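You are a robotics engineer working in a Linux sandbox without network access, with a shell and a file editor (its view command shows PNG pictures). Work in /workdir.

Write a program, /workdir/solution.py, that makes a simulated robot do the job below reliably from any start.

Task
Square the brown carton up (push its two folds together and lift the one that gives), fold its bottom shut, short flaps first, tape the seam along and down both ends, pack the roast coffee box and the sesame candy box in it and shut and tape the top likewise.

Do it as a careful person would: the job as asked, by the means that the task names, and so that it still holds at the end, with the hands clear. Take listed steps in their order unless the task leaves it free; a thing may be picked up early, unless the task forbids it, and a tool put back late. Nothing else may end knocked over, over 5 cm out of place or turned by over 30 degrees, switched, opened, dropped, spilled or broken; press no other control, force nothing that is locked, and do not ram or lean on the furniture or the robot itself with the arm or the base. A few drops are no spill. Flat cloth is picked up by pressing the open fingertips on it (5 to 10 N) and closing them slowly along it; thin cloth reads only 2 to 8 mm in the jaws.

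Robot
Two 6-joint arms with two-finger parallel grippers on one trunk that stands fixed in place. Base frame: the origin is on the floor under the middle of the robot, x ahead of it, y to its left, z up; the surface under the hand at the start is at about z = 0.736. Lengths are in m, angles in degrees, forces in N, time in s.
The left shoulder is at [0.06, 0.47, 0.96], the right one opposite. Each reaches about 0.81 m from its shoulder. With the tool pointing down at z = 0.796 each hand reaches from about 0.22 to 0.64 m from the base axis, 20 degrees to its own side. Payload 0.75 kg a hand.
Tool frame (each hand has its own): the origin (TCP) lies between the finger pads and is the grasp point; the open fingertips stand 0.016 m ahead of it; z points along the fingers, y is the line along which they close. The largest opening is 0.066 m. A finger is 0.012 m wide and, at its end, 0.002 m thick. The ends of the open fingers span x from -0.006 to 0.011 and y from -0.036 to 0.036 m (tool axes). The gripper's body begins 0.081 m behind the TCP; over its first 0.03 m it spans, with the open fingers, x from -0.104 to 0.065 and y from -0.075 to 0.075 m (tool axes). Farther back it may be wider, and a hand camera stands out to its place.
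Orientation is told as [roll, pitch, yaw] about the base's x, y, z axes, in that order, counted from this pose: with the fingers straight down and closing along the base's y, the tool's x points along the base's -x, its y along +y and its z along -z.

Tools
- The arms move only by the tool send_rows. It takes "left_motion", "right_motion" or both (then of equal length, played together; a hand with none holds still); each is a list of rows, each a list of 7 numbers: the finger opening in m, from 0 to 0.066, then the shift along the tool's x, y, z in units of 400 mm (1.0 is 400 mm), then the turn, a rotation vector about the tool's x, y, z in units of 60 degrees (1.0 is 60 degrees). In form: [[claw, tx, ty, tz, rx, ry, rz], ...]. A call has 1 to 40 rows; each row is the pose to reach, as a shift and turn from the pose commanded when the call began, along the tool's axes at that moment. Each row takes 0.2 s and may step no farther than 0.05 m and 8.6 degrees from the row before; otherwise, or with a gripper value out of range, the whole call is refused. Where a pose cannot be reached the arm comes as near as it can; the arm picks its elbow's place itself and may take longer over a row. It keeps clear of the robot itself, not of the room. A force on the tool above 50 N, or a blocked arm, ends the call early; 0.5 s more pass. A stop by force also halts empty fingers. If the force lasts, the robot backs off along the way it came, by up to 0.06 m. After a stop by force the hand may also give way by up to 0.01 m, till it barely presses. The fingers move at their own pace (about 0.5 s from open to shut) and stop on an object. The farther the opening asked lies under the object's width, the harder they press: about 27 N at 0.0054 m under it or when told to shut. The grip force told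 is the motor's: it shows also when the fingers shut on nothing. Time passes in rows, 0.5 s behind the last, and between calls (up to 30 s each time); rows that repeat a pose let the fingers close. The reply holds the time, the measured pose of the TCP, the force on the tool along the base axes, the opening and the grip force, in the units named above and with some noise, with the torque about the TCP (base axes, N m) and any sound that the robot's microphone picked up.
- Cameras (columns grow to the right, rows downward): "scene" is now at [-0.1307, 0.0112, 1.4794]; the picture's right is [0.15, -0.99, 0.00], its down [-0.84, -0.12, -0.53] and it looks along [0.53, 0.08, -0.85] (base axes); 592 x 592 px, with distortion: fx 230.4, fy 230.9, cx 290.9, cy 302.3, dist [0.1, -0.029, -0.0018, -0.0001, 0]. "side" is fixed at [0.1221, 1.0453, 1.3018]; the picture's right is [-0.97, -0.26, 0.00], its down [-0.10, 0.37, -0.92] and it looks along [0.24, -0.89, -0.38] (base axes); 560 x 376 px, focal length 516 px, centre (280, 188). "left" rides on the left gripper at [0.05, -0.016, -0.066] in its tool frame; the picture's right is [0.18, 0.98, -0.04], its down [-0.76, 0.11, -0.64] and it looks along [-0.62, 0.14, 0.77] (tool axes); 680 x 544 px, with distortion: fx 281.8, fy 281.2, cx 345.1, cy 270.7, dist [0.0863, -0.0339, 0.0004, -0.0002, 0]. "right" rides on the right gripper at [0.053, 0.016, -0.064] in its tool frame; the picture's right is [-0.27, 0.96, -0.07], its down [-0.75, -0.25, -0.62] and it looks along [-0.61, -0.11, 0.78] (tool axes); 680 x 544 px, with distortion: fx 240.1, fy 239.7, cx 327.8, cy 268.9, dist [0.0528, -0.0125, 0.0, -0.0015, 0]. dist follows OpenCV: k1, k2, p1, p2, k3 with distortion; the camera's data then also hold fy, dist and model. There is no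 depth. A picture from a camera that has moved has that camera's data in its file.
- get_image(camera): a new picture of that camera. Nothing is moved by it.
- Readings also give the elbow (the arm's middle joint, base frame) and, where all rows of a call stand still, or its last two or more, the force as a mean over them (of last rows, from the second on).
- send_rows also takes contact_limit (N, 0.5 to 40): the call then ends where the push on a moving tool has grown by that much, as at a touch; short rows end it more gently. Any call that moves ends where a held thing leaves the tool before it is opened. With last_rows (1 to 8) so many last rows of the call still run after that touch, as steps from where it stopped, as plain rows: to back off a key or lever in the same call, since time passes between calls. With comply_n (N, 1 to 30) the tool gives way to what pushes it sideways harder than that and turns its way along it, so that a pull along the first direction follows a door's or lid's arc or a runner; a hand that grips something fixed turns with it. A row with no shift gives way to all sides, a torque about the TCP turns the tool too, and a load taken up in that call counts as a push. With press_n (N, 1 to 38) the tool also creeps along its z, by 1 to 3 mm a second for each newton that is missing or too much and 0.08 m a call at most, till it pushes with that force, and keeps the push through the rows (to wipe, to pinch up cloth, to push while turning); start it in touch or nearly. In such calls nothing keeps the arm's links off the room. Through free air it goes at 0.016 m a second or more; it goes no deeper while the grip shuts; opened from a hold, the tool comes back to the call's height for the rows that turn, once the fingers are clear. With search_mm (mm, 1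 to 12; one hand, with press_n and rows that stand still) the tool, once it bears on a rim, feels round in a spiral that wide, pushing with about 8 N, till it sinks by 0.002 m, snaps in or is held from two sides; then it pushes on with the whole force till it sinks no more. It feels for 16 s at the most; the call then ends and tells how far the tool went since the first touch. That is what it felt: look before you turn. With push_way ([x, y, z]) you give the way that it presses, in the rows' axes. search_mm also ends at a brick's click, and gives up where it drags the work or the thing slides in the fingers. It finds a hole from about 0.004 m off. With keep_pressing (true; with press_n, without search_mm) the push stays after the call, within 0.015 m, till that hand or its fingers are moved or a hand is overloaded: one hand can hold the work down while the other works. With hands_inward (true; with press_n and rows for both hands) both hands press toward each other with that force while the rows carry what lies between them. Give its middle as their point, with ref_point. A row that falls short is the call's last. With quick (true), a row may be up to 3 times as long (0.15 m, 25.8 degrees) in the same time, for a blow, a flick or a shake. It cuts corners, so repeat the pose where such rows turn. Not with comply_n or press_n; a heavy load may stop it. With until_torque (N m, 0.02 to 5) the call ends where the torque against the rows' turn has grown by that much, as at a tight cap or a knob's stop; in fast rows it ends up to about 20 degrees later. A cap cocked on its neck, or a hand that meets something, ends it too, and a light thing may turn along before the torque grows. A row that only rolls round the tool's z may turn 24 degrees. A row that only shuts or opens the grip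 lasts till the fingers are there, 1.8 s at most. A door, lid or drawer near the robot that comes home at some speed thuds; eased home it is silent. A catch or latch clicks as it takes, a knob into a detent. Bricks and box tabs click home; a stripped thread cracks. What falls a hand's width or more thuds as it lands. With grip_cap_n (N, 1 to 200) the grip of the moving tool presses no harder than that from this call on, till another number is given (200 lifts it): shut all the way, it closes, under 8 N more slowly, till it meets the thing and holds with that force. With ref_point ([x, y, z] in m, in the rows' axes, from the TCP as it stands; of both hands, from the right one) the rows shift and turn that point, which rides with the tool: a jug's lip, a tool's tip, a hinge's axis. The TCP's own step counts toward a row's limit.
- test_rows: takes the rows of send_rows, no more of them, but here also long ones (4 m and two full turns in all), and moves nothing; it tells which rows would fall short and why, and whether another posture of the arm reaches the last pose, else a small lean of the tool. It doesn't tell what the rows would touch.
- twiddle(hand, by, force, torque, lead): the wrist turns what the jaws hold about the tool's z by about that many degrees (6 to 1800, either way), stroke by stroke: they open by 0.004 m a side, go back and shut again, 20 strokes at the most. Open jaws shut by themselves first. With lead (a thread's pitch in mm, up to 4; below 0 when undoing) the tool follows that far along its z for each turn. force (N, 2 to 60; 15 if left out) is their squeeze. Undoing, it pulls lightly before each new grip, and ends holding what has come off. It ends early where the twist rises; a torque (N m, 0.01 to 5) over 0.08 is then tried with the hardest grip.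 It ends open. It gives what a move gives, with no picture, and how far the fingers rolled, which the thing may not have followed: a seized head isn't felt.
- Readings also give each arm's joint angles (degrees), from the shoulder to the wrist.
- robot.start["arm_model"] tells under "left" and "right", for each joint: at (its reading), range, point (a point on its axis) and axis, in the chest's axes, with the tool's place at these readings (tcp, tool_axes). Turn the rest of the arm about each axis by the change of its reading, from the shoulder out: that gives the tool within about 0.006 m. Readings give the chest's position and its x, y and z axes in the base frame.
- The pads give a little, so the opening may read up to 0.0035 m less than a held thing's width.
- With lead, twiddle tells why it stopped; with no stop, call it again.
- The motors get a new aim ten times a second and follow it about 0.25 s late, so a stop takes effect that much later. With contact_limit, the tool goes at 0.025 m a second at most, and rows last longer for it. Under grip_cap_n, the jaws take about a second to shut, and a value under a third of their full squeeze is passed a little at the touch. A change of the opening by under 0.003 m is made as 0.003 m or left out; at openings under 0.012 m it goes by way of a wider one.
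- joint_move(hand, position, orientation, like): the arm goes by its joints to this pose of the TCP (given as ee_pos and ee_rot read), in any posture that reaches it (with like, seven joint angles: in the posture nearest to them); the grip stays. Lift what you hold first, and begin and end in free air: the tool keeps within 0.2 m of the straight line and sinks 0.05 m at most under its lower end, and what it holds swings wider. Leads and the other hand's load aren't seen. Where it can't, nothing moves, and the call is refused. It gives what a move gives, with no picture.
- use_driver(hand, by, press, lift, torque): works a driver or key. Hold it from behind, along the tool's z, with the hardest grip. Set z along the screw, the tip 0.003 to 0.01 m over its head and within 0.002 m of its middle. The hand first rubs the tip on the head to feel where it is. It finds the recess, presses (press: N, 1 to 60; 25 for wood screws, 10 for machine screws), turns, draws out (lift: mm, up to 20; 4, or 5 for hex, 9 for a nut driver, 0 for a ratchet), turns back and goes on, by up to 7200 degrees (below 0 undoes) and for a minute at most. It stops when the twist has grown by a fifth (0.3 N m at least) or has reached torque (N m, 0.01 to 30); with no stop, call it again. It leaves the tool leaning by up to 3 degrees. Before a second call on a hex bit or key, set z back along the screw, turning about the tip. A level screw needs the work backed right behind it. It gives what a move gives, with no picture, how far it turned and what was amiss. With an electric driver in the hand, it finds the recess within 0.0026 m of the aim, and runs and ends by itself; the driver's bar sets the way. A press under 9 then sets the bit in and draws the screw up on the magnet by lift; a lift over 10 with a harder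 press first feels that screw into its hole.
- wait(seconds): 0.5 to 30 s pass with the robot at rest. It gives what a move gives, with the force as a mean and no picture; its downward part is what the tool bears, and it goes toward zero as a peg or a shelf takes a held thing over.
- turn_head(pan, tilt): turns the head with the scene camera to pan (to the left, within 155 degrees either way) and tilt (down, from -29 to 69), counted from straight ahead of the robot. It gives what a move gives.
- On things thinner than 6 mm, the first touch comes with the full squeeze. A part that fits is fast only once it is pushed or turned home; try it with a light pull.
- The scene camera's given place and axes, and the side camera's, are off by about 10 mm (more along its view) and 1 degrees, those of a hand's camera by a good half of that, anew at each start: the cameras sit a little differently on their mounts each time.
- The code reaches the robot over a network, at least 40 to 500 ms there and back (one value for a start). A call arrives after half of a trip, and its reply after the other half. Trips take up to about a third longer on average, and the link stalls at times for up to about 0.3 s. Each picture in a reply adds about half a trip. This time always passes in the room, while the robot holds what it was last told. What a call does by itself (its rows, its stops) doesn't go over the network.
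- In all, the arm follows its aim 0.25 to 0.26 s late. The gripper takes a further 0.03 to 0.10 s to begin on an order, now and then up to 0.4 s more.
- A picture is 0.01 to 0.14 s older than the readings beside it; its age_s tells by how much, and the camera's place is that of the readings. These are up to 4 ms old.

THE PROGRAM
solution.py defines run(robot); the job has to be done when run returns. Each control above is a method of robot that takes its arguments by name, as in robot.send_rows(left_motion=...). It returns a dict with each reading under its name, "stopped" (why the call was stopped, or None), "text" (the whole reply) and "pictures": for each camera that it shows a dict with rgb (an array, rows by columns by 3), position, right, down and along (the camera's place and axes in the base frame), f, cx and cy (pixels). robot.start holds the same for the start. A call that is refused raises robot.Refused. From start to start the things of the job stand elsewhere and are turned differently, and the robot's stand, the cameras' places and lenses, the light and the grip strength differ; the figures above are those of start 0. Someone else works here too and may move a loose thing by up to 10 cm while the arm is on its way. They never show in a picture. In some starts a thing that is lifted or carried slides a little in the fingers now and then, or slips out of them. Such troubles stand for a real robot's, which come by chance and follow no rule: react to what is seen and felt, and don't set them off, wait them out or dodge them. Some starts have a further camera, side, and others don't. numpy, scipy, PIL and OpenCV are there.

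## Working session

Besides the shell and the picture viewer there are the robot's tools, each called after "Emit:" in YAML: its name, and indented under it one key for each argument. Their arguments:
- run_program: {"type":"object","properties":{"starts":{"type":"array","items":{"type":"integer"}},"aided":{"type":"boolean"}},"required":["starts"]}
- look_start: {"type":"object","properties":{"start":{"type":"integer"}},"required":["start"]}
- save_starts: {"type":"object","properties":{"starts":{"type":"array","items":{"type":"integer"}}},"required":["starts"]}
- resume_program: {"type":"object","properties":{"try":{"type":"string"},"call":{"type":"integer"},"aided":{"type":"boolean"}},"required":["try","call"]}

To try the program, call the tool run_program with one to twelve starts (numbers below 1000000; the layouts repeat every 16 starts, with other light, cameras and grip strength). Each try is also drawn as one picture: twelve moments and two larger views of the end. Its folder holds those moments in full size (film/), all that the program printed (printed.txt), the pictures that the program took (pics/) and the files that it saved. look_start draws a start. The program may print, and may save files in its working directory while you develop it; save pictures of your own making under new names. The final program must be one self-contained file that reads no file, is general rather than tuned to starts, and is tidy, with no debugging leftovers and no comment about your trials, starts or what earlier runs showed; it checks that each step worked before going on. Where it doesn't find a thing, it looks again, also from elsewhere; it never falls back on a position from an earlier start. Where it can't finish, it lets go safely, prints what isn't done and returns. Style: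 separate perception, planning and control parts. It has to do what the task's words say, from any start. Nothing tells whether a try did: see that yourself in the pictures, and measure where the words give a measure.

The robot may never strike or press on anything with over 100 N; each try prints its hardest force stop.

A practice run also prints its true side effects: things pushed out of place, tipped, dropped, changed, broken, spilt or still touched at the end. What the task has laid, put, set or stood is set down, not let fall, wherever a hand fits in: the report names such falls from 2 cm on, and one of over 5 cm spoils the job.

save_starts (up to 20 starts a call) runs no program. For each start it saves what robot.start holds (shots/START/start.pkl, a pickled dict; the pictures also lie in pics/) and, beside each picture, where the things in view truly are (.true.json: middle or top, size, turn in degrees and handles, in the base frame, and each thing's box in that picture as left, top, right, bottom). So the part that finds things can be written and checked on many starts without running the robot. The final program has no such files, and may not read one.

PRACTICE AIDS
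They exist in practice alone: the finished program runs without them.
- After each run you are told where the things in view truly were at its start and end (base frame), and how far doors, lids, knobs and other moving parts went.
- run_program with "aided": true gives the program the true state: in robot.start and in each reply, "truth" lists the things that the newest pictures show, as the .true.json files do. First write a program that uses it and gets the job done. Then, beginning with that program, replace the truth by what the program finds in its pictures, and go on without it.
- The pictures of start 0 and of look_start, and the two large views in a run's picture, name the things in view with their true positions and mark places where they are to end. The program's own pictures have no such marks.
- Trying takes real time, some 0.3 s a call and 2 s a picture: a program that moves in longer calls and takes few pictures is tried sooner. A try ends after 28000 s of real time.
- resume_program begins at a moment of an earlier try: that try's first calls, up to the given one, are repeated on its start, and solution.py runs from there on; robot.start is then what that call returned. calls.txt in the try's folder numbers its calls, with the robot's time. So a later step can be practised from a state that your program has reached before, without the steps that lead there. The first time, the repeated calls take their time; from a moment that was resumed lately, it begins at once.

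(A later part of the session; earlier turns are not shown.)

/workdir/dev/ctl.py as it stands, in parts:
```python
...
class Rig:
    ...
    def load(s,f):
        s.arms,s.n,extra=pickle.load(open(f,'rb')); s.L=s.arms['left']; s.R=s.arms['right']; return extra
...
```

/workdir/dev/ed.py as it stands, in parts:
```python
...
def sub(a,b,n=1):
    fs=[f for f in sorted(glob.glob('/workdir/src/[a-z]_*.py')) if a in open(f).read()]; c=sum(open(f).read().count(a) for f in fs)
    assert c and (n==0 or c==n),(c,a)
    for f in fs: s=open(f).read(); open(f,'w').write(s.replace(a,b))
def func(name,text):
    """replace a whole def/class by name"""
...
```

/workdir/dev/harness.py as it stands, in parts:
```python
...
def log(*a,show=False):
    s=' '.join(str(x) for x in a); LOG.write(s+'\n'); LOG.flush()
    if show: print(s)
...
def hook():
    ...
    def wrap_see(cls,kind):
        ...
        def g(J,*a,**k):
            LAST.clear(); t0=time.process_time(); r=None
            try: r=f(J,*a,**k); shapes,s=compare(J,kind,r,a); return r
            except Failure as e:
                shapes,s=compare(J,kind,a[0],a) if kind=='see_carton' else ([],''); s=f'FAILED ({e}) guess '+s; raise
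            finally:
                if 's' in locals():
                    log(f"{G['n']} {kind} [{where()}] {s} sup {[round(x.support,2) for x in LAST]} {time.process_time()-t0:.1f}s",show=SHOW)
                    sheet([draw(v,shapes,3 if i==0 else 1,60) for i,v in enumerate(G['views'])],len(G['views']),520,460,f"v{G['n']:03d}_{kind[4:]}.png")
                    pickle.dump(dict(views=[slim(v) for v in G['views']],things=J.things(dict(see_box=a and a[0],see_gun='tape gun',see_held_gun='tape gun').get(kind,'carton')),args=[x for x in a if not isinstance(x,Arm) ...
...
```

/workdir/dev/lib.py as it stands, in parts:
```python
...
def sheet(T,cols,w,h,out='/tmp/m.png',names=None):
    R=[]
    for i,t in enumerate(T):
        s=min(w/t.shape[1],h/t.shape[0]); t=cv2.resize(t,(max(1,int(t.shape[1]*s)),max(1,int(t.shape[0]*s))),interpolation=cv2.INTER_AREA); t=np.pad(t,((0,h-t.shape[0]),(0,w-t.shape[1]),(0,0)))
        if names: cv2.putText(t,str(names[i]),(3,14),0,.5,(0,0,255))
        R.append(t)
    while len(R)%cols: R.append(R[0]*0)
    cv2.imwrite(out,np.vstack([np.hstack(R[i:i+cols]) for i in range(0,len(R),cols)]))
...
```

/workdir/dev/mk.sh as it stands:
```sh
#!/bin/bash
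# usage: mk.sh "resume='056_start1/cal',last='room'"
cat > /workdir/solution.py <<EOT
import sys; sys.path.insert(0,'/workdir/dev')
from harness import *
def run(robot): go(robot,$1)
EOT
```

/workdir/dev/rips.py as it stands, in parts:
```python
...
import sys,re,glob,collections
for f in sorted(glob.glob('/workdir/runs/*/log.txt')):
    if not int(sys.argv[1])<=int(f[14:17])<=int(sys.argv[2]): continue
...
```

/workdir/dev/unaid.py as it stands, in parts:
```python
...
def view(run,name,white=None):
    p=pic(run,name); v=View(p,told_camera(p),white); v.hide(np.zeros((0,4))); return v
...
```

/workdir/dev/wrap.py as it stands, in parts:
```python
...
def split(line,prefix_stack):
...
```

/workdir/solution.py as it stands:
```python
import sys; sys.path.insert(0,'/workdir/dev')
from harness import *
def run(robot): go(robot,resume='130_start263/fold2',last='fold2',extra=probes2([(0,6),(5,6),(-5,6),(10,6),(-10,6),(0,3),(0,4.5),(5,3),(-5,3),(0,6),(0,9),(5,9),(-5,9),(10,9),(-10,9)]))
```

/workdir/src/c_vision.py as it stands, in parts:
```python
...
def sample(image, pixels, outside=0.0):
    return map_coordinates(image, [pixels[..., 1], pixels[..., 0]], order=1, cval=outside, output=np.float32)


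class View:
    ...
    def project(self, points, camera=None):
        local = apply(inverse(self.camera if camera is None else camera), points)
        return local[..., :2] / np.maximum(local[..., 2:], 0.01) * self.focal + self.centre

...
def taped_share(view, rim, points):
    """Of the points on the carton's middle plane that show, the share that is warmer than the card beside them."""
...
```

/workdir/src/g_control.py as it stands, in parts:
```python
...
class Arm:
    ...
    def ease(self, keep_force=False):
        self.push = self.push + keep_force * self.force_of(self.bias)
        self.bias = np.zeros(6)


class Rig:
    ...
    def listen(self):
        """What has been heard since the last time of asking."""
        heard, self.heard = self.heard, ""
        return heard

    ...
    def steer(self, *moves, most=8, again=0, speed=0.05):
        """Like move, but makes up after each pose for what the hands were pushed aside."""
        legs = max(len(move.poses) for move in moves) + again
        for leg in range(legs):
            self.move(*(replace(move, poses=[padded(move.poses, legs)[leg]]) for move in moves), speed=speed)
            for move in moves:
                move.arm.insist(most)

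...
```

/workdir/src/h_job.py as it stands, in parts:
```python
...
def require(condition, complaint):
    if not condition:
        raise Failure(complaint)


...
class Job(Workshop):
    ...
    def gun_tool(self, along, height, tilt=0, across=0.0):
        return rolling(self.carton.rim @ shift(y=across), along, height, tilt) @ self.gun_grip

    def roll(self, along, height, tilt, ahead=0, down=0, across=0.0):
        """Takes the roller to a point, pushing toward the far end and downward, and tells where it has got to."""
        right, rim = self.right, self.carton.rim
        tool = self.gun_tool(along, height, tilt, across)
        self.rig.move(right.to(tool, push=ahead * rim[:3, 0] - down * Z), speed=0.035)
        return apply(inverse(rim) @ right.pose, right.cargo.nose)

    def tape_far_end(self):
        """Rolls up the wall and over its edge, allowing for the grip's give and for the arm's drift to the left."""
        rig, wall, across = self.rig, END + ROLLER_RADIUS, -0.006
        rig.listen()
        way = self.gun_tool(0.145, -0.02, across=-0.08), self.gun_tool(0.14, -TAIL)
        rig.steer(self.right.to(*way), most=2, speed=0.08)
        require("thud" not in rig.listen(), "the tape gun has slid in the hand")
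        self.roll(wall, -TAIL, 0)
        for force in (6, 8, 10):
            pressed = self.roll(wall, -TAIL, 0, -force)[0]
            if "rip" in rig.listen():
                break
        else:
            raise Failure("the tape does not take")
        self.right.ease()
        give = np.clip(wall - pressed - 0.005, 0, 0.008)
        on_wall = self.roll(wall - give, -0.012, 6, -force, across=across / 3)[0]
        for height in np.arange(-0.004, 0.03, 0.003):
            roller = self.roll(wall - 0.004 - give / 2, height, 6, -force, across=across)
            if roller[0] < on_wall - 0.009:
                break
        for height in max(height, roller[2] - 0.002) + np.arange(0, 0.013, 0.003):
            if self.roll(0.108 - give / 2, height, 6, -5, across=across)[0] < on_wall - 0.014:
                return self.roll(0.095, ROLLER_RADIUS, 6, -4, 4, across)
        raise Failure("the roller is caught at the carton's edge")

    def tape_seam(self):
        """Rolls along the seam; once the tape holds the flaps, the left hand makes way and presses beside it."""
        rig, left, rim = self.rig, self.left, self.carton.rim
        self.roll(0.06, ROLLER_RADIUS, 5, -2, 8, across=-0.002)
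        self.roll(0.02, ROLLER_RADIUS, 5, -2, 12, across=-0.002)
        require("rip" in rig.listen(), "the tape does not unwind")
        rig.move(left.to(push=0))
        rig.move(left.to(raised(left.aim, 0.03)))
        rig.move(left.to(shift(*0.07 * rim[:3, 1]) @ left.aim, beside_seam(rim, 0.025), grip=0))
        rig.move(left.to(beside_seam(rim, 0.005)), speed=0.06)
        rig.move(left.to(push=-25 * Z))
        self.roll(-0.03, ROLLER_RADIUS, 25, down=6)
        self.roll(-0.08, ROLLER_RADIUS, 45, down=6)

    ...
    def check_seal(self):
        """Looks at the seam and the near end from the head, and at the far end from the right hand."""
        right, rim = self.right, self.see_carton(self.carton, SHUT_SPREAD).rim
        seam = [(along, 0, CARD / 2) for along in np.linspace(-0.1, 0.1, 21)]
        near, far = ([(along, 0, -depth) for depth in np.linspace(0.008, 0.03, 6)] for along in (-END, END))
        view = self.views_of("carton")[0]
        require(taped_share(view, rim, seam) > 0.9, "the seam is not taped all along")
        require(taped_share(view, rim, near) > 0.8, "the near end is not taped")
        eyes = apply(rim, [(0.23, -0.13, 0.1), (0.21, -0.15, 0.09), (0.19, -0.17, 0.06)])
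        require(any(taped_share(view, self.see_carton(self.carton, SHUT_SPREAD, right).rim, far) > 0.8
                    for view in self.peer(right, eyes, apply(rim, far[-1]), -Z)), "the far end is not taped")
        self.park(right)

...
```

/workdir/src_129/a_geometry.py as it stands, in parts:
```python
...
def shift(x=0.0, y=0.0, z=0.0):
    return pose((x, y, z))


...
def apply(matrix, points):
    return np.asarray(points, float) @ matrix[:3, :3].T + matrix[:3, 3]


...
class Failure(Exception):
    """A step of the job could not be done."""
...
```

View /tmp/m.png

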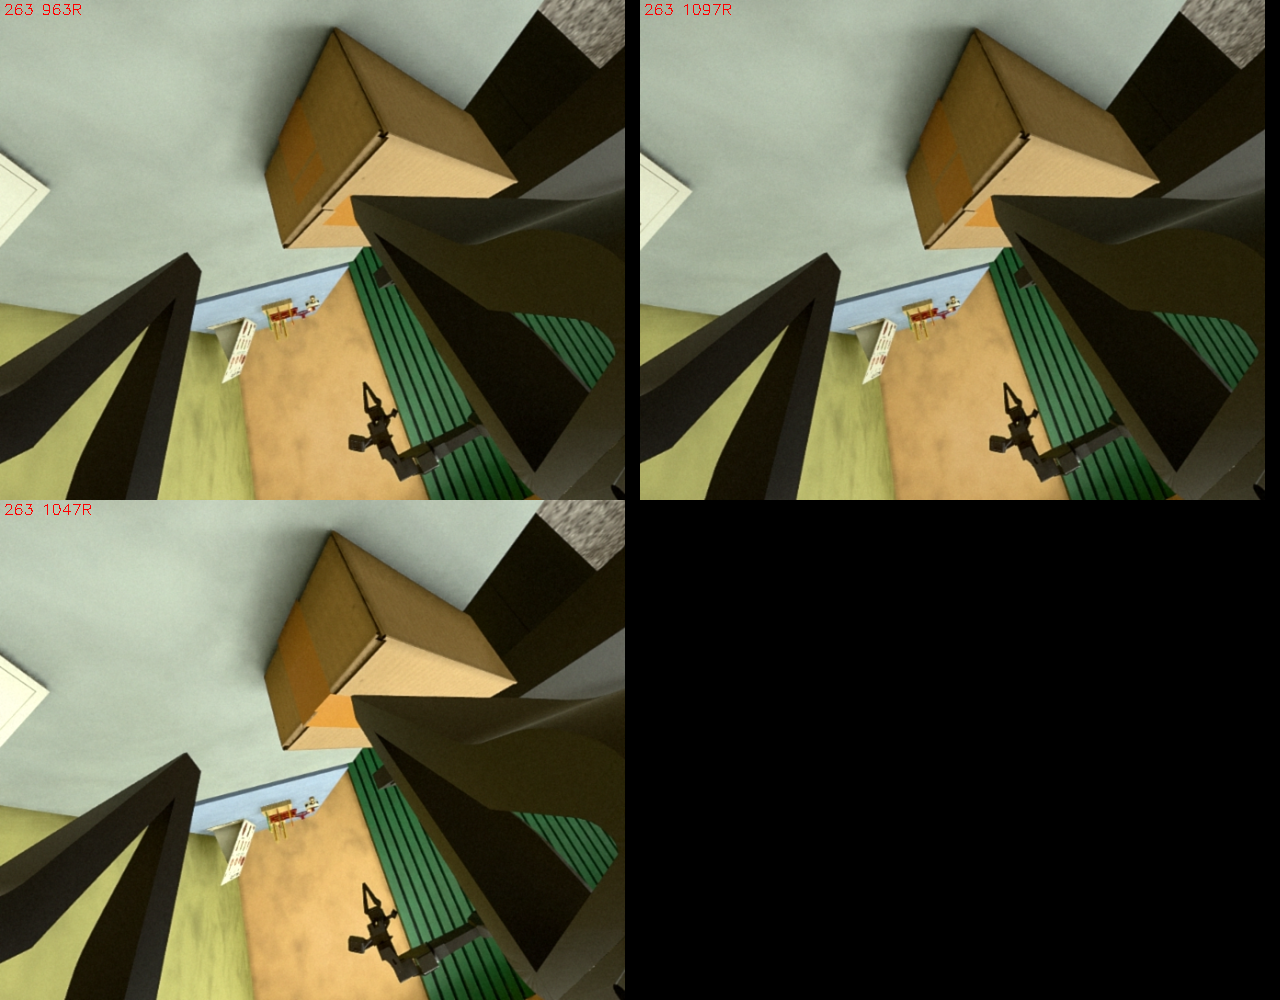

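```bash
cd /workdir; grep -n "def taped_share" -A22 src/c_vision.py; grep -n "^class View" -A75 src/c_vision.py; grep -n "def peer" -A22 src/h_job.py; cat dev/fin.py; cat dev/unaid.py; grep -n "^TAIL\|TRIES" src/*.py
```

```text
401:def taped_share(view, rim, points):
402-    """Of the points on the carton's middle plane that show, the share that is warmer than the card beside them."""
403-    rows = [view.project(apply(rim @ shift(y=across), points)) for across in (-0.006, 0.006, -0.052, 0.052)]
404-    warmth, shown = (np.array([sample(image, row) for row in rows])
405-                     for image in (view.warmth, view.warm.astype(np.uint8)))
406-    middle, card = warmth[:2][shown[:2] > 0.9], warmth[2:][shown[2:] > 0.9]
407-    return np.mean(middle > np.median(card) + 0.22) if len(middle) and len(card) else 0.0
408-
409-
410-def box_colour(view, name):
411-    """How strongly each pixel shows the box's own colour: yellow for the candy, red for the coffee."""
412-    excess = view.tint * (2 * view.hue - 1)
413-    return np.clip((-excess if "candy" in name else excess) / 0.2, 0, 1) * (view.warm & (view.warmth > 0.5))
414-
415-
416-def fit_box(views, colour, guess, doubt):
417-    """How well the views bear a box out that lies near the guess and shows its colour, and that box."""
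418-    def shape(change):
419-        return guess.changed(change).shape()
420-
421-    start = settle(views, shape, np.zeros(10), doubt * np.array([0.01, 0.01, 0, 0, 0, 15, 0, 0, 0, 0]))
422-    result = fit(views, shape, start, (0.02, 0.02, 0, 0, 0, 10, 0.025, 0.001, 0.0005, 0.0005), 4, settled=True)
423-    covered = views[0].silhouette(shape(result.values)) > views[0].hidden
11:class View:
12-    """An undistorted picture, with its colours balanced so that the bench is (1, 1, 1)."""
13-
14-    def __init__(self, picture, camera, white=None):
15-        self.camera = camera
16-        self.focal = np.array([picture["f"], picture.get("fy", picture["f"])])
17-        self.centre = np.array([picture["cx"], picture["cy"]])
18-        lens = np.eye(3)
19-        lens[:2] = np.c_[np.diag(self.focal), self.centre]
20-        raw = cv2.undistort(np.asarray(picture["rgb"], np.float32), lens,
21-                            np.array(picture.get("dist", np.zeros(5)), float))
22-        self.white = self.bench_colour(raw, white)
23-        self.rgb = raw / self.white.astype(np.float32)
24-        self.tint = self.rgb[..., 0] - self.rgb[..., 2]
25-        red, green, blue = cv2.split(cv2.GaussianBlur(self.rgb, (0, 0), 0.8) + 0.02)
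26-        self.warmth = np.log(red / blue)
27-        self.hue = (red - green) / np.maximum(red - blue, 0.02)
28-        self.warm = (red - blue > 0.19) & (self.warmth > 0.22)
29-        self.hidden = ((red < 0.38) & ~self.warm).astype(np.uint8)
30-        self.parts = slice(None)
31-
32-    def bench_colour(self, raw, white):
33-        """The bench is the least warm of the large bright areas; a known cast helps to pick it out."""
34-        x, y = np.mgrid[0.3:0.7:0.01, -0.55:0.4:0.01]
35-        pixels = self.project(np.c_[x.ravel(), y.ravel(), np.full(x.size, BENCH_HEIGHT)])
36-        colours = np.stack([sample(raw[..., c], pixels) for c in range(3)], axis=1)
37-        colours = colours[colours.min(axis=1) > 30]
38-        if white is not None:
39-            colours = colours[np.ptp(np.log(colours / white), axis=1) < 0.12]
40-        if len(colours) < 20:
41-            return np.full(3, 170.0) if white is None else white
42-        colours = colours[colours.sum(axis=1) > 0.65 * np.percentile(colours.sum(axis=1), 85)]
43-        warmth = colours[:, 0] / colours[:, 2]
44-        return np.median(colours[warmth <= 1.12 * np.percentile(warmth, 15)], axis=0)
45-
46-    def project(self, points, camera=None):
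47-        local = apply(inverse(self.camera if camera is None else camera), points)
48-        return local[..., :2] / np.maximum(local[..., 2:], 0.01) * self.focal + self.centre
49-
50-    def hull(self, solid):
51-        return cv2.convexHull(np.round(self.project(solid).clip(-3000, 3000) * 8).astype(np.int32))
52-
53-    def silhouette(self, solids, grow=0):
54-        mask = np.zeros(self.tint.shape, np.uint8)
55-        for solid in solids:
56-            if apply(inverse(self.camera), solid)[:, 2].min() > 0.01:
57-                cv2.fillConvexPoly(mask, self.hull(solid), 1, shift=3)
58-        return cv2.dilate(mask, np.ones((2 * grow + 1,) * 2, np.uint8)) if grow else mask
59-
60-    def hide(self, spheres):
61-        """Marks where the robot's arms and its deck may stand in front of things."""
62-        behind_deck = self.camera[0, 3] < DECK_EDGE
63-        mask = self.silhouette([cuboid((0.1, -0.6, DECK_TOP), (DECK_EDGE + 0.03, 0.6, DECK_TOP))] * int(behind_deck))
64-        local = apply(inverse(self.camera), spheres[:, :3])
65-        for centre, point, radius in zip(self.project(spheres[:, :3]), local, spheres[:, 3]):
66-            if point[2] > 0.15:
67-                cv2.circle(mask, (int(centre[0]), int(centre[1])), int(radius * self.focal[0] / point[2] + 1), 1, -1)
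68-        self.hidden |= mask & ~self.warm
69-
70-    def without(self, solids):
71-        """This view with other things taken for mere obstacles to it."""
72-        other, mask = copy(self), self.silhouette(solids, 1)
73-        other.hidden, other.warm = self.hidden | mask, self.warm & (mask == 0)
74-        return other
75-
76-    def reds(self, parts):
77-        """This view with nothing but red taken for warm, so that it shows only these parts of a shape."""
78-        other, redness = copy(self), self.rgb[..., 0] - 1.7 * self.rgb[..., 1]
79-        other.tint, other.warm = 1.5 * redness.clip(min=-0.04), redness > 0.1
80-        other.hidden, other.parts = self.hidden & (self.rgb[..., 0] < 0.01), parts
81-        return other
82-
83-    def creams(self):
84-        """This view with cream, which may be so bright that it looks white, taken for warm; from close by, fully so."""
85-        close = self.camera[2, 3] - BENCH_HEIGHT < 0.6
86-        other, green = copy(self), cv2.GaussianBlur(self.rgb[..., 1], (0, 0), 0.8)
141:    def peer(self, arm, eyes, target, up):
142-        """Takes a hand's camera, facing the target, to one after the other of the points that it can get to."""
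143-        for eye in eyes:
144-            tool = facing(arm.model, eye, target, up)
145-            if best_path(arm.model, [tool], arm.aim_q):
146-                self.travel(arm, tool, grip=OPEN)
147-                self.rig.wait(0.5)
148-                yield self.sight.shot(arm)[2]
149-
150-    def park(self, *arms):
151-        for arm in arms:
152-            self.swing(arm, PARKED)
153-
154-
155-class Job(Workshop):
156-    """The steps of the job. Each one looks first, and checks what it has done."""
157-
158-    def __init__(self, robot):
159-        super().__init__(robot)
160-        self.squeezes = GENTLE_SQUEEZES
161-        self.calibrated_at = self.places = self.gun_home = self.gun_grip = self.held_box = None
162-        self.gun_way_back, self.astray, self.packed = np.eye(4), list(BOX_SIZES), {}
163-        self.fold_heights = cycle((0.002, 0.004, 0, 0.003, 0.001, 0.005))
"""end state of unaided runs: last head picture and last right-hand picture"""
from lib import *
import glob
T=[];N=[]
for r in sorted(glob.glob(f'/workdir/runs/{sys.argv[1]}')):
    if 'Giving up' in open(r+'/printed.txt').read(): continue
    f=sorted(glob.glob(r+'/pics/*_scene.png'),key=lambda f:int(f.split('/')[-1].split('_')[0]))[-1]; c=json.load(open(f[:-3]+'json')); d=np.array([.385,-.065,.80])-c['position']
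    u,v=(int(c[k]+c['f']*(d@c[a])/(d@c['along'])) for k,a in(('cx','right'),('cy','down')))
    T.append(cv2.resize(cv2.imread(f)[v-45:v+45,u-52:u+52],None,fx=3,fy=3,interpolation=cv2.INTER_CUBIC))
    f=[f for f in sorted(glob.glob(r+'/pics/*_right.png'),key=lambda f:int(f.split('/')[-1].split('_')[0])) if json.load(open(f[:-3]+'json'))['along'][1]>.4][-1]; T.append(cv2.imread(f)[70:330,250:550]); N+=[r.split('start')[-1],'']
sheet(T,6,208,180,names=N)
"""views from the pictures of an unaided run, with the cameras as told"""
from harness import *
def pic(run,name):
    f=f'/workdir/runs/{run}/pics/{name}'; p=json.load(open(f+'.json')); p['rgb']=cv2.imread(f+'.png')[...,::-1]; return p
def view(run,name,white=None):
    p=pic(run,name); v=View(p,told_camera(p),white); v.hide(np.zeros((0,4))); return v
def names(run,cam): return sorted((f.split('/')[-1][:-4] for f in __import__('glob').glob(f'/workdir/runs/{run}/pics/*_{cam}.png')),key=lambda n:int(n.split('_')[0]))
def white(run,cam): return np.median([view(run,n).white for n in names(run,cam)[1:10]],axis=0)
src/f_poses.py:9:TAIL = 0.043
src/h_job.py:9:TRIES = 4
src/h_job.py:128:        for _ in range(TRIES):
src/h_job.py:948:            for _ in range(TRIES):
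src/h_job.py:959:        for left in range(TRIES, 0, -1):
```

```bash
cd /workdir/dev; cat > ends.py <<'EOF'
"""ends.py globs...: the last far-end picture of each seal check"""
from lib import *
import glob
T=[];N=[]
for g in sys.argv[1:]:
  for r in sorted(glob.glob(f'/workdir/runs/{g}')):
    F=[]
    for f in glob.glob(r+'/pics/*_right.json'):
        c=json.load(open(f))
        if c['along'][1]>.6 and c['along'][0]<0 and c['position'][0]>.45 and c['position'][1]<-.2 and c['down'][2]>.3: F.append((int(f.split('/')[-1].split('_')[0]),f))
    F.sort()
    for (n,f),(m,_) in zip(F,F[1:]+[(9999,0)]):
        if m-n>20:
            im=cv2.imread(f[:-4]+'png')[130:310,280:460].astype(float); T.append(np.ascontiguousarray((255*(im/255)**.7).astype(np.uint8))); N.append(r.split('start')[-1]+' '+str(n))
sheet(T,10,128,128,names=N); print(len(T))
EOF
python3 ends.py '111*' '112*' '114*'; cp /tmp/m.png /tmp/m1.png; python3 ends.py '119*' '124*' '129*'
```

```text
85
83
```

View /tmp/m1.png

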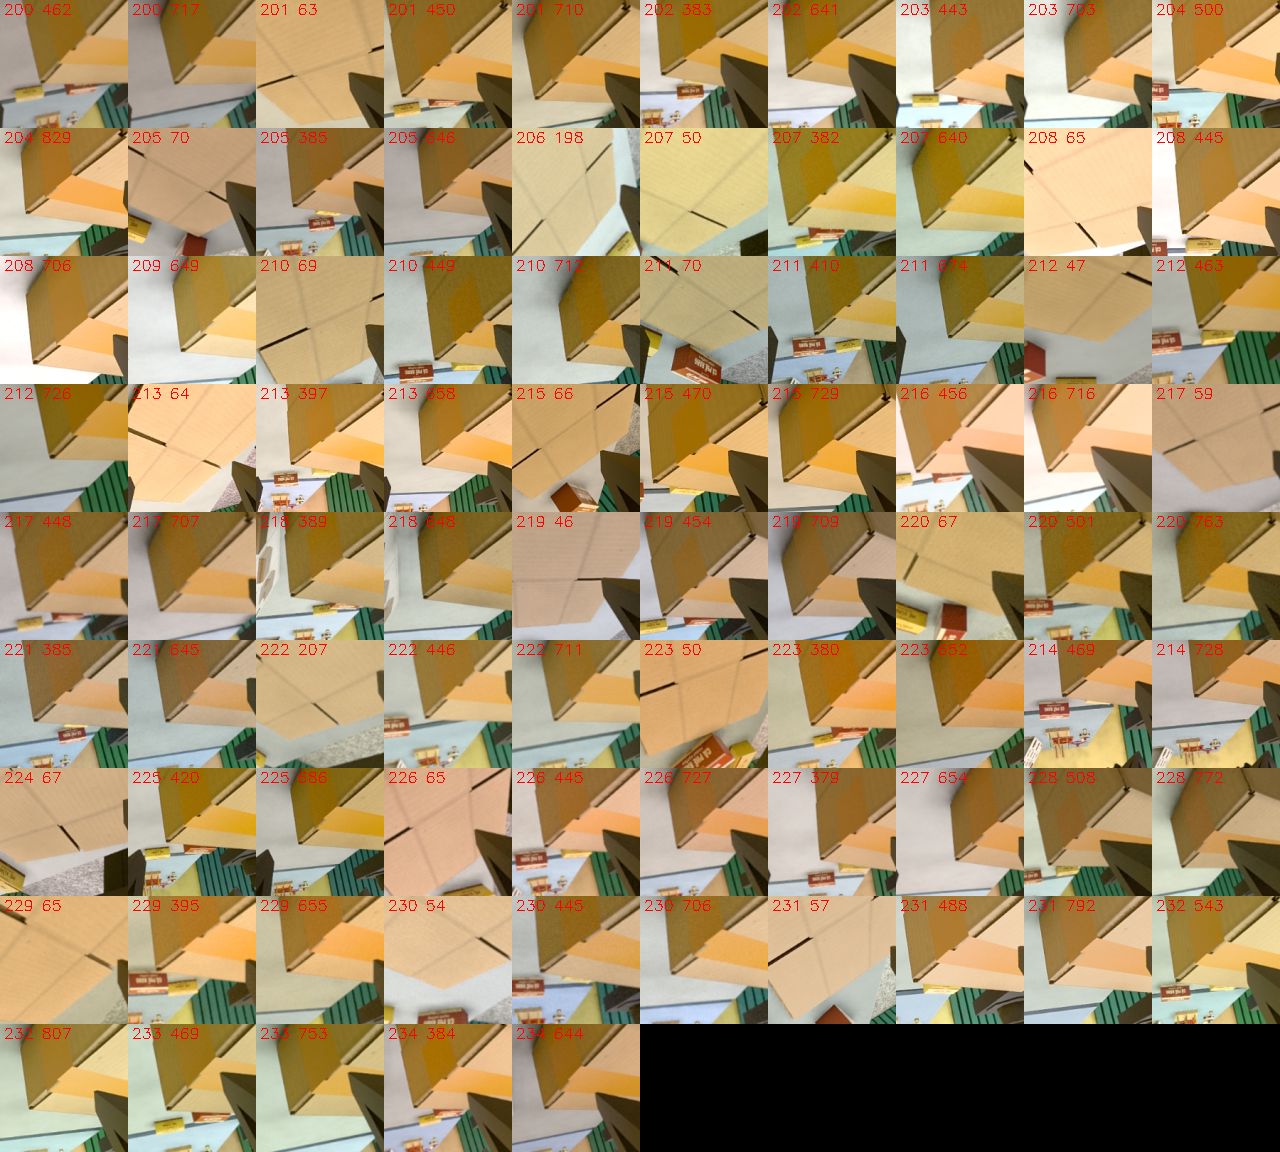

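View /tmp/m.png

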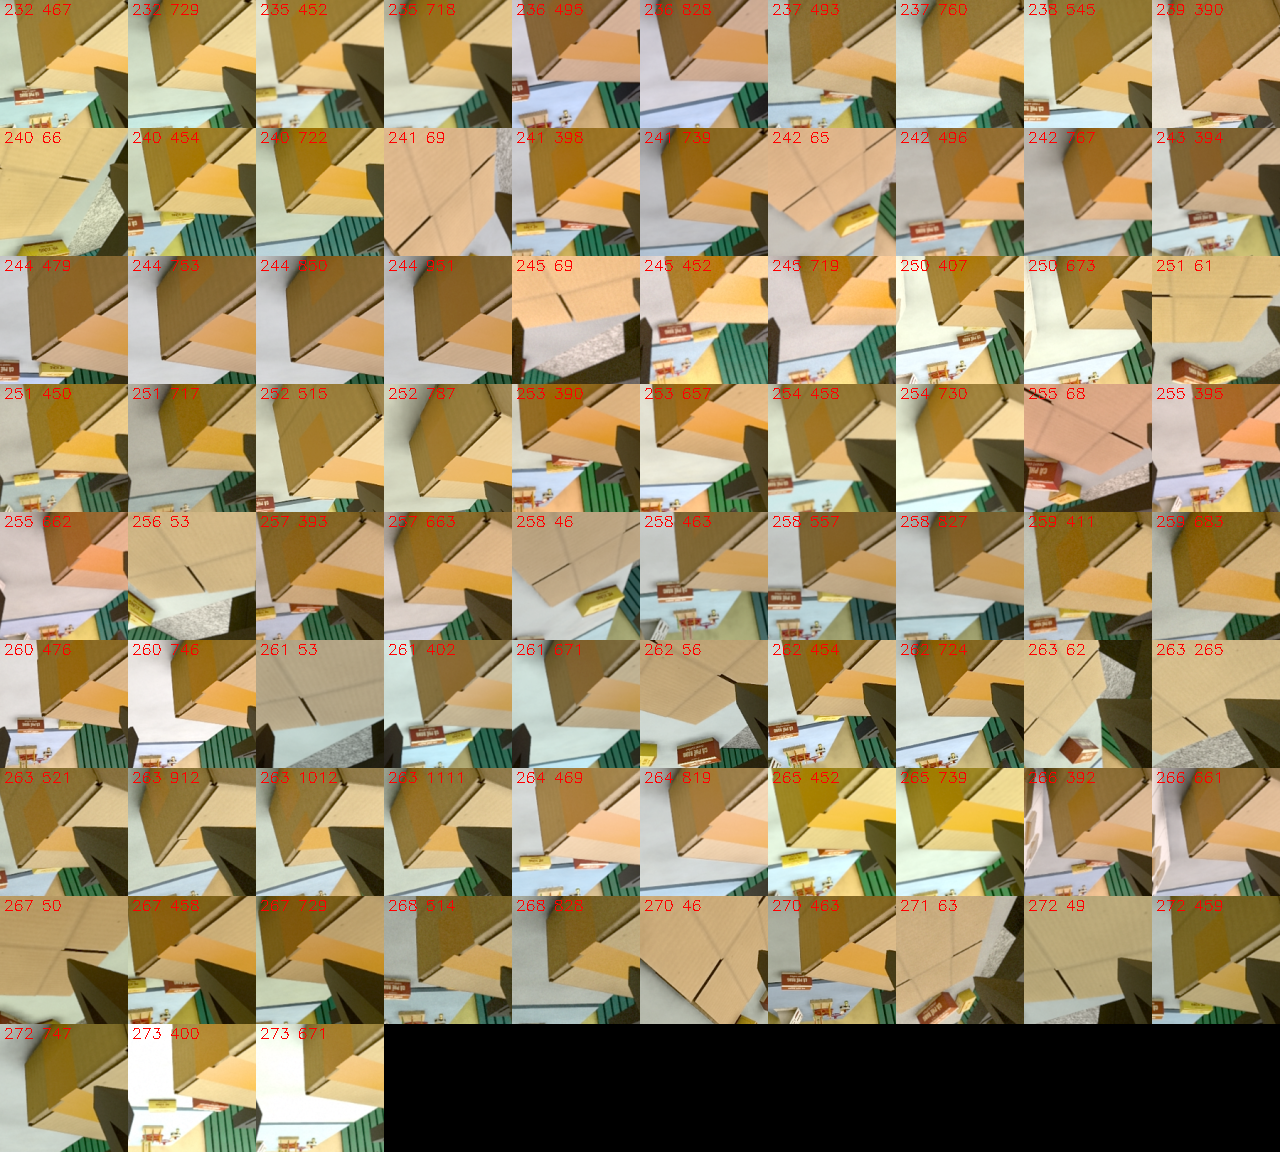

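```bash
cd /workdir; cd dev; cat > sealprof.py <<'EOF'
"""tape profile over the far edge in the saved seal checks"""
from harness import *
import glob
def prof(view,rim,points):
    rows=[view.project(apply(rim@shift(y=a),points)) for a in(-.006,.006,-.052,.052)]
    w,s=(np.array([sample(im,r) for r in rows]) for im in(view.warmth,view.warm.astype(np.uint8)))
    c=w[2:][s[2:]>.9]
    if not len(c): return '?'
    return ''.join('_' if (s[:2,i]<=.9).all() else str(int(np.clip((w[:2,i][s[:2,i]>.9].mean()-np.median(c))*10,0,9))) for i in range(len(points)))
for f in sorted(glob.glob('/workdir/runs/*/log.txt')):
    if not int(sys.argv[1])<=int(f[14:17])<=int(sys.argv[2]): continue
    for l in open(f):
        if 'see_carton' in l and 'check_seal' in l:
            p=f[:-7]+f'v{int(l.split()[0]):03d}_carton.pkl'
            try: d=pickle.load(open(p,'rb'))
            except Exception as e: continue
            if len(d['views'])<2: continue
            rim=d['result'].rim; s,h=map(fat,d['views'])
            print(f[14:-8].replace('_start',' ').ljust(8),prof(h,rim,[(END,0,-z) for z in np.arange(.06,0,-.004)]),prof(h,rim,[(a,0,CARD/2) for a in np.arange(.108,.07,-.004)]),'|',prof(s,rim,[(a,0,CARD/2) for a in np.arange(.105,-.11,-.01)]),prof(s,rim,[(-END,0,-z) for z in np.arange(.004,.06,.004)]))
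EOF
python3 sealprof.py 110 133
```

```text
110 76   044445446453454 6666666667 | 9999999999999999999998 99999999999975
110 76   534333444444345 6666777777 | 9999999999999999999998 99999999999999
110 80   035444454565656 4556667788 | 8999999999999998888876 99999986420000
110 80   325665545444444 4566677778 | 7999999999999888877776 78999887666677
110 82   024655566888989 4656666777 | 9999999999999999999997 99999999999753
110 82   776676675766664 4677777888 | 7999999999999999999986 99999999999999
110 86   144444444444444 4444444444 | 6999999999989988887665 99999999999998
110 86   664444444444444 4555555555 | 5999999999999998887765 59999999999999
110 87   024444444444444 3444444444 | 8989989999888888877776 99999998521000
110 87   513444333333334 4555555555 | 7999999888888888777766 79999998766789
110 88   033333333333333 3333344334 | 9999999999999999999999 99999999753222
110 88   235454444433333 4444444444 | 9999999999999999999998 99999999999999
110 89   156555444445667 4545555555 | 7888887777776666666655 99999999999975
110 89   865555555554444 5666666666 | 7999999888888887776665 69999999999999
110 90   003999999999986 3344444556 | 3999999999999999999999 89999999999999
110 90   853332222233557 4555555666 | 9999999999999999999999 99999999999999
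110 91   056666666566666 2222222333 | 5655555555555555554444 99999986421000
110 91   425655555555555 2233333333 | 4666666666666665555544 57888888878888
110 92   289988999999999 9999999999 | 7999999999999999999888 89999999999986
110 92   995677887879887 8999999999 | 7999999999999999988877 47999999999999
110 93   046655456677899 2223333344 | 7999999999999999988887 89999999999986
110 93   975565445444444 2333444444 | 7999999999999999999887 79999999998899
110 94   057877766676889 5666666677 | 9999999999999999999999 99999999731000
110 94   558998788877876 5777777788 | 9999999999999999999999 99999999999999
113 214  155555555555454 4444555556 | 9999999999999999999999 99999999999998
115 231  045545544544555 2222222333 | 6777777777777777666665 99999986320000
115 231  413433333333334 2333333333 | 5777777777777777777765 79999999999999
115 232  045555566777766 3444444455 | 9999999999999999999999 89999999999987
115 233  289877667677899 555588732_ | 8999999999999999999999 99999999999986
120 233  999888887777667 66667764__ | 8999999999999999999988 78988888888888
125 250  029999999999976 222334444_ | 4999999999999999999998 69999999999999
125 250  953333222234568 333445444_ | 8999999999999999999988 89999999999988
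125 252  255554545554555 4444444444 | 7999988888888888777766 99999999999999
125 252  543343433334444 4445555555 | 7999999999999888887765 79999999999999
128 259  388999898989999 4445555555 | 8999999888888887777665 79999999998865
128 259  984667846653574 4555566677 | 7999999999988888877776 68999999999999
130 263  155554555555556 5555565654 | 9999999999999999999999 99999999999998
130 263  654443344344444 4556666666 | 8999999999999999999998 89999999999999
130 264  033333333333334 2222333333 | 8999999999999999988887 89998888899876
130 264  654444443333333 2333333344 | 8999999999999999988887 67877777777777
130 268  035555444553555 4555555666 | 9999999999999999999999 99999999999996
130 268  745544444444444 5666666777 | 9999999999999999999999 79999999999999
130 271  133322332232233 2333344455 | 9999999999999999999999 89999999999987
131 263  664444444334444 4555566654 | 9999999999999999999999 99999999999999
132 263  555551144442000 2100256566 | 0499999999999999999998 99999999999999
132 263  332321111121000 1100366664 | 0499999999999999999999 99999999999999
132 263  000000000000000 200035555_ | 0499999999999999999999 99999999999999
132 263  555553134443444 6200146566 | 0399999999999999999999 99999999999999
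```

```bash
cd /workdir/dev; cat > pry.py <<'EOF'
"""finger gap against the roller's reckoned place on the far wall"""
import sys,re,glob
for f in sorted(glob.glob('/workdir/runs/*/log.txt')):
    if not int(sys.argv[1])<=int(f[14:17])<=int(sys.argv[2]): continue
    s='';last=-99;h=''
    for l in open(f):
        if 'heard' in l: h=''.join(w[0].upper() for w in l.split()[2:]); hn=int(l.split()[1])
        elif '[roll' in l and 'nose' in l:
            n=int(l.split()[0]); g,N=map(float,re.search(r' g([\d.]+)/(\d+)',l).groups()); x,y,z=map(int,re.search(r' nose\[(.*)\]',l)[1].split())
            if x<65: continue
            if n>last+9: g0=g; s+=f'\n{f[14:-8].replace("_start"," ")} {N:.0f}N'
            s+=f' {x}+{13*(g-g0):.0f},{z}{h if h and hn==n else ""}'; last=n
    print(s,end='')
print()
EOF
python3 pry.py 115 132 | cut -c1-230
```

```text
115 231 33N 123+0,-44 118+0,-44R 118+0,-15R 117+0,-4 117+0,-3 112+0,7R 112+0,7 111+0,9 89+0,14 78+0,14 74+0,14R
115 231 33N 125+0,-43 119+0,-44R 119+0,-14R 119+0,-4 118+0,1 112+0,10R 110+0,13 80+0,15 75+0,15R
115 232 29N 123+0,-43 120+3,-44R 119+0,-16R 118+0,-3 114+0,7R 112+0,10 91+3,15 79+3,15 73+0,15R
115 233 28N 126+0,-44 121+0,-42R 120+0,-14R 114+0,7R 111+0,10 94+0,14 80+0,14 73+0,14R
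115 233 28N 132+0,-38 102+-27,-37 101+-27,-36 95+-23,-36
120 233 28N 126+0,-43 120+4,-44R 117+4,-15R 117+4,-3 117+4,-1 110+4,10R 107+4,13 81+4,15R 77+4,16
125 250 32N 125+0,-45 121+3,-46R 121+3,-16R 118+3,2R 114+3,7 108+3,12 79+3,12 75+3,13R
125 250 32N 127+0,-45 122+3,-44R 122+3,-15R 121+3,-3 116+3,6R 114+3,8 103+3,14 82+3,13 76+3,13R
125 252 33N 125+0,-44 120+0,-44R 119+0,-16R 120+0,-3 118+0,1 115+0,7R 111+0,12 105+0,16 80+0,16 76+0,16R
125 252 33N 124+0,-45 121+0,-43R 119+0,-15R 119+0,-2 119+0,2 114+0,9R 113+0,11 95+0,17 82+0,17 76+0,17R
128 259 24N 125+0,-44 117+4,-44R 114+4,-9 113+4,-5R 113+4,-2 112+8,4 107+8,10R 105+8,14 82+0,17 76+0,16R
128 259 24N 123+0,-42 115+8,-43R 114+8,-14R 112+8,-7R 112+8,-3 108+8,8R 107+8,9 104+8,13 82+0,14 77+0,15R
130 263 20N 124+0,-44 113+12,-44R 112+9,-15 112+9,-2 112+9,-2 111+9,3R 109+9,9R 107+9,9 105+9,10 105+9,13 97+9,17 79+0,17 75+0,17R
130 263 20N 126+0,-44 115+9,-44R 112+9,-14 112+9,-6R 113+9,-2 112+9,1 110+9,10 106+9,13 105+9,15 97+9,19 80+0,19 79+0,19R
130 264 33N 125+0,-44 120+4,-44R 118+4,-17R 117+4,-3R 117+4,-1 111+4,9R 103+4,15 76+0,15 74+0,16R
130 264 33N 125+0,-44 118+9,-43R 116+4,-15R 116+4,-4 115+4,-1 110+9,8R 110+4,9 108+9,13 87+0,17 79+0,16 76+0,16R
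130 268 30N 124+0,-44 120+4,-45R 120+4,-16R 117+4,3R 114+4,7 112+4,10 105+4,13 80+0,13 75+0,14R
130 268 31N 124+0,-43 120+4,-42R 119+4,-15R 118+6,-2 115+6,2R 111+6,9 92+0,15 81+0,15 75+0,15R
130 271 33N 125+0,-45 117+4,-44R 116+4,-15R 116+4,-3 116+4,-1 114+4,4R 110+4,9 110+4,10 108+4,13 90+0,16 79+0,16 76+0,16R
131 263 20N 125+0,-44 112+12,-43RSR 110+12,-15 108+12,-5 108+12,-1 108+12,0 108+12,4 105+12,12 101+12,15 99+12,18 84+0,22 79+0,21
131 263 19N 124+0,-44 113+12,-42RSR 111+12,-15 111+12,-4SR 111+12,-2 110+12,1 110+12,5 104+12,13 103+12,16 100+12,19 82+0,20 79+0,20R
132 263 20N 126+0,-44 112+12,-42R 107+17,-15SR 104+17,-6 105+17,-1 104+17,2 104+17,4 104+17,8 102+17,12 101+17,15 99+17,18 98+14,21 95+0,23 76+0,23 77+0,23SR
132 263 20N 125+0,-44 114+12,-43R 109+14,-14SR 106+17,-7R 106+17,-2 106+17,2 106+17,5 106+17,9 104+17,12 101+17,17 100+17,18 98+14,22 79+4,23 80+0,22
```

```bash
cd /workdir; cat dev/ed.py; sed -n 120,140p src/h_job.py; sed -n 935,1002p src/h_job.py
```

```text
import glob
def sub(a,b,n=1):
    fs=[f for f in sorted(glob.glob('/workdir/src/[a-z]_*.py')) if a in open(f).read()]; c=sum(open(f).read().count(a) for f in fs)
    assert c and (n==0 or c==n),(c,a)
    for f in fs: s=open(f).read(); open(f,'w').write(s.replace(a,b))
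def func(name,text):
    """replace a whole def/class by name"""
    import re
    hits=[]
    for f in sorted(glob.glob('/workdir/src/[a-z]_*.py')):
        L=open(f).read().split('\n')
        hits+=[(f,i) for i,l in enumerate(L) if re.match(r'\s*(def|class) '+name+r'\b',l) and len(l)-len(l.lstrip())<=4]
    assert len(hits)==1,(name,hits)
    f,i=hits[0]; L=open(f).read().split('\n'); ind=len(L[i])-len(L[i].lstrip()); j=i+1
    while j<len(L) and (not L[j].strip() or len(L[j])-len(L[j].lstrip())>ind): j+=1
    if text:
        while not L[j-1].strip(): j-=1
    open(f,'w').write('\n'.join(L[:i]+(text.strip('\n').split('\n') if text else [])+L[j:]))

def stmt(start,text):
    """replace the (possibly multi-line) logical line that begins with `start`; text is indented like it"""
    hits=[(f,i) for f in sorted(glob.glob('/workdir/src/[a-z]_*.py')) for i,l in enumerate(open(f).read().split('\n')) if l.strip().startswith(start)]
    assert len(hits)==1,(start,hits)
    f,i=hits[0]; L=open(f).read().split('\n'); ind=L[i][:len(L[i])-len(L[i].lstrip())]; j=i; d=0
    while True:
        d+=sum(map(L[j].count,'([{'))-sum(map(L[j].count,')]}')); j+=1
        if d<=0: break
    open(f,'w').write('\n'.join(L[:i]+[ind+l if l else '' for l in text.split('\n')]+L[j:]))
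        least = min(0.02, elbow_room(arm.model, arm.aim_q), elbow_room(arm.model, goal)) - 0.005

        def allowed(q):
            return arm.model.tool(q)[2, :3] @ arm.cargo.top > -0.3 and elbow_room(arm.model, q) > least

        def clearances(spheres):
            return self.room.clearances(spheres, cuboids, others)

        for _ in range(TRIES):
            route = Router(arm.spheres, clearances, allowed, arm.aim_q, goal).route()
            require(route, f"the {arm.name} arm finds no way")
            with suppress(FellShort):
                return self.rig.swing(arm, route, grip)
        raise Failure(f"the {arm.name} arm does not follow its way")

    def travel(self, arm, *poses, grip=None):
        """Takes a hand to the first pose, in a posture from which it can go on through the others."""
        path = best_path(arm.model, list(poses), arm.aim_q)
        require(path, f"the {arm.name} hand cannot reach {poses[-1][:3, 3].round(2)}")
        self.swing(arm, path[0], grip)

            if self.held_box is None:
                return self.return_gun()
            box = self.held_box[0]
            places = parking_places(self.room, self.left.model, self.places, box, self.things())
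            return self.put_box(arm, [box.base, *places])
        if arm.cargo.weight:
            self.held_box, self.gun_grip, arm.cargo = None, None, arm.NOTHING
        if arm.holds:
            self.rig.move(arm.to(grip=min(OPEN, arm.gap + 0.025)), hold=2)
        self.rig.move(arm.to(backed(arm.aim, 0.07)), speed=0.06, grip_cap_n=FULL_SQUEEZE)

    def let_go(self, *arms):
        for arm in arms:
            for _ in range(TRIES):
                with suppress(Failure):
                    self.clear_hand(arm)
                if not arm.cargo.weight:
                    break
        for arm in arms:
            with suppress(Failure):
                self.park(arm)

    def attempt(self, step, *arguments):
        """Does a step; where it fails, the hands let go and begin it anew. Flaps that wait for their tape stay held."""
        for left in range(TRIES, 0, -1):
            try:
                return step(*arguments)
            except Failure as failure:
                if left == 1:
                    raise
                print(f"Trying again, because {failure}")
                self.let_go(*([self.right] if step == self.tape else self.rig.arms))
                require(self.held_box is None, "a box could not be set down")

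    def steps(self):
        """What has to be done, in its order, with the step that does it and that step's arguments."""
        return {"find the carton": [self.calibrate],
                "find the other things": [self.choose_places],
                "set one box ready": [self.make_room],
                "set the other box ready": [self.make_room],
                "lay the carton out": [self.lay_out],
                "measure the work place": [self.calibrate_again],
                "open the carton": [self.open_up],
                "stand it up": [self.stand_up],
                "square it": [self.square_up],
                "fold the bottom shut": [self.fold],
                "tape the bottom": [self.tape],
                "turn the carton over": [self.turn_over],
                "spread its top flaps": [lambda: self.splay(self.places.packing)],
                "pack the roast coffee box": [self.pack, "roast coffee box"],
                "pack the sesame candy box": [self.pack, "sesame candy box"],
                "fold the top shut": [self.fold],
                "tape the top": [self.tape],
                "put the tape gun back": [self.tidy_up]}


def run(robot):
    job = Job(robot)
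    undone = job.steps()
    try:
        for what, step in job.steps().items():
            job.attempt(*step)
            del undone[what]
    except Exception as trouble:
        print(f"Giving up, because {trouble}. Not done: {'; '.join(undone)}.")
        job.let_go(*job.rig.arms)
    else:
        print("The carton is packed, shut and taped.")
```

```bash
cd /workdir/dev; python3 - <<'EOF'
from ed import *
func('tape_far_end','''
    def tape_far_end(self):
        """Rolls up the wall and over its edge. A grip that gives presses only while it is led further in."""
        rig, wall, across = self.rig, END + ROLLER_RADIUS, -0.006
        rig.listen()
        way = self.gun_tool(0.145, -0.02, across=-0.08), self.gun_tool(0.14, -TAIL)
        rig.steer(self.right.to(*way), most=2, speed=0.08)
        require("thud" not in rig.listen(), "the tape gun has slid in the hand")
        self.roll(wall, -TAIL, 0)
        for force in (6, 8, 10):
            give = np.clip(wall - 0.006 - self.roll(wall, -TAIL, 0, -force, across=across / 3)[0], 0, 0.008)
            if "rip" in rig.listen():
                break
        else:
            raise Failure("the tape does not take")
        self.right.ease()
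        wall -= give / 2
        lag = self.roll(wall, -0.012, 6, -force, across=across / 2)[0] - wall
        for height in np.arange(-0.004, 0.03, 0.003):
            wall -= give / 4
            roller = self.roll(wall - 0.004, height, 6, -force, across=across)
            if roller[0] < wall + lag - 0.009:
                break
        for height in max(height, roller[2] - 0.002) + np.arange(0, 0.013, 0.003):
            if self.roll(0.108 - give, height, 6, -5, across=across)[0] < wall + lag + give - 0.014:
                return self.roll(0.095, ROLLER_RADIUS, 6, -4, 4, across)
        raise Failure("the roller is caught at the carton's edge")
''')
sub('''        self.roll(0.06, ROLLER_RADIUS, 5, -2, 8, across=-0.002)
''','''        self.roll(0.097, ROLLER_RADIUS, 6, 0, 8, across=-0.003)
        rig.listen()
        self.roll(0.06, ROLLER_RADIUS, 5, -2, 8, across=-0.003)
''')
sub('TRIES = 4','TRIES = 6')
sub('np.linspace(-0.1, 0.1, 21)]','np.linspace(-0.103, 0.103, 31)]')
sub('np.linspace(0.008, 0.03, 6)]','np.linspace(0.005, 0.03, 8)]')
sub('seam) > 0.9,','seam) > 0.98,')
sub('near) > 0.8,','near) > 0.9,')
sub('.rim, far) > 0.8','.rim, far) > 0.9')
sub('np.median(card) + 0.22)','np.median(card) + 0.17)')
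EOF
cat > sealchk.py <<'EOF'
from harness import *
import glob
def low(view,rim,points):
    rows=[view.project(apply(rim@shift(y=a),points)) for a in(-.006,.006,-.052,.052)]
    w,s=(np.array([sample(im,r) for r in rows]) for im in(view.warmth,view.warm.astype(np.uint8)))
    c=w[2:][s[2:]>.9]; return np.sort(w[:2][s[:2]>.9]-np.median(c))[1:2].round(2), round(taped_share(view,rim,points),2)
seam=[(a,0,CARD/2) for a in np.linspace(-.103,.103,31)]
near,far=([(a,0,-d) for d in np.linspace(.005,.03,8)] for a in(-END,END))
n=0
for f in sorted(glob.glob('/workdir/runs/*/log.txt')):
    if not int(sys.argv[1])<=int(f[14:17])<=int(sys.argv[2]): continue
    for l in open(f):
        if 'see_carton' in l and 'check_seal' in l:
            try: d=pickle.load(open(f[:-7]+f'v{int(l.split()[0]):03d}_carton.pkl','rb'))
            except Exception as e: continue
            rim=d['result'].rim; V=list(map(fat,d['views'])); n+=1
            R=[low(V[0],rim,seam),low(V[0],rim,near)] if len(V)==1 else [low(V[1],rim,far)]
            if any(not len(r[0]) or r[0][0]<.27 for r in R): print(f[14:-8],l.split()[0],*[f'{r[0]} {r[1]}' for r in R])
print(n)
EOF
python3 sealchk.py 92 133; grep -n "TAIL" ../src/*.py
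```

```text
102_start74 613 [0.23] 1.0
130_start271 394 [0.23] 1.0
131_start263 911 [-0.11] 0.71 [1.65] 1.0
132_start263 938 [0.04] 0.97 [1.46] 1.0
132_start263 946 [-0.05] 0.62
132_start263 952 [-0.02] 0.5
132_start263 958 [-0.11] 0.0
132_start263 1072 [0.04] 0.97 [1.32] 1.0
207
../src/f_poses.py:9:TAIL = 0.043
../src/h_job.py:687:        way = (rolling(rim @ shift(y=-0.13), 0.14, 0.02, 0), rolling(rim, 0.14, -TAIL, 0),
../src/h_job.py:688:               rolling(rim, 0, 0, 0), rolling(rim, -0.126, -TAIL, 58))
../src/h_job.py:740:        way = self.gun_tool(0.145, -0.02, across=-0.08), self.gun_tool(0.14, -TAIL)
../src/h_job.py:743:        self.roll(wall, -TAIL, 0)
../src/h_job.py:745:            give = np.clip(wall - 0.006 - self.roll(wall, -TAIL, 0, -force, across=across / 3)[0], 0, 0.008)
../src/h_job.py:795:        away = self.gun_tool(-0.15, 0.01 - TAIL, tilt), self.gun_tool(-0.16, 0.04, tilt, -0.04)
```

```bash
cd /workdir/dev; python3 - <<'EOF'
from ed import *
sub('[0] < wall + lag + give - 0.014:','[0] < 0.096 - 2 * give:')
EOF
cd ..; dev/mk.sh "resume='130_start263/fold2u',last='fold2',watch=['tape_far','tape_seam'],extra=adopt_unaided(strips(2))"
```

```text
(no output)
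```

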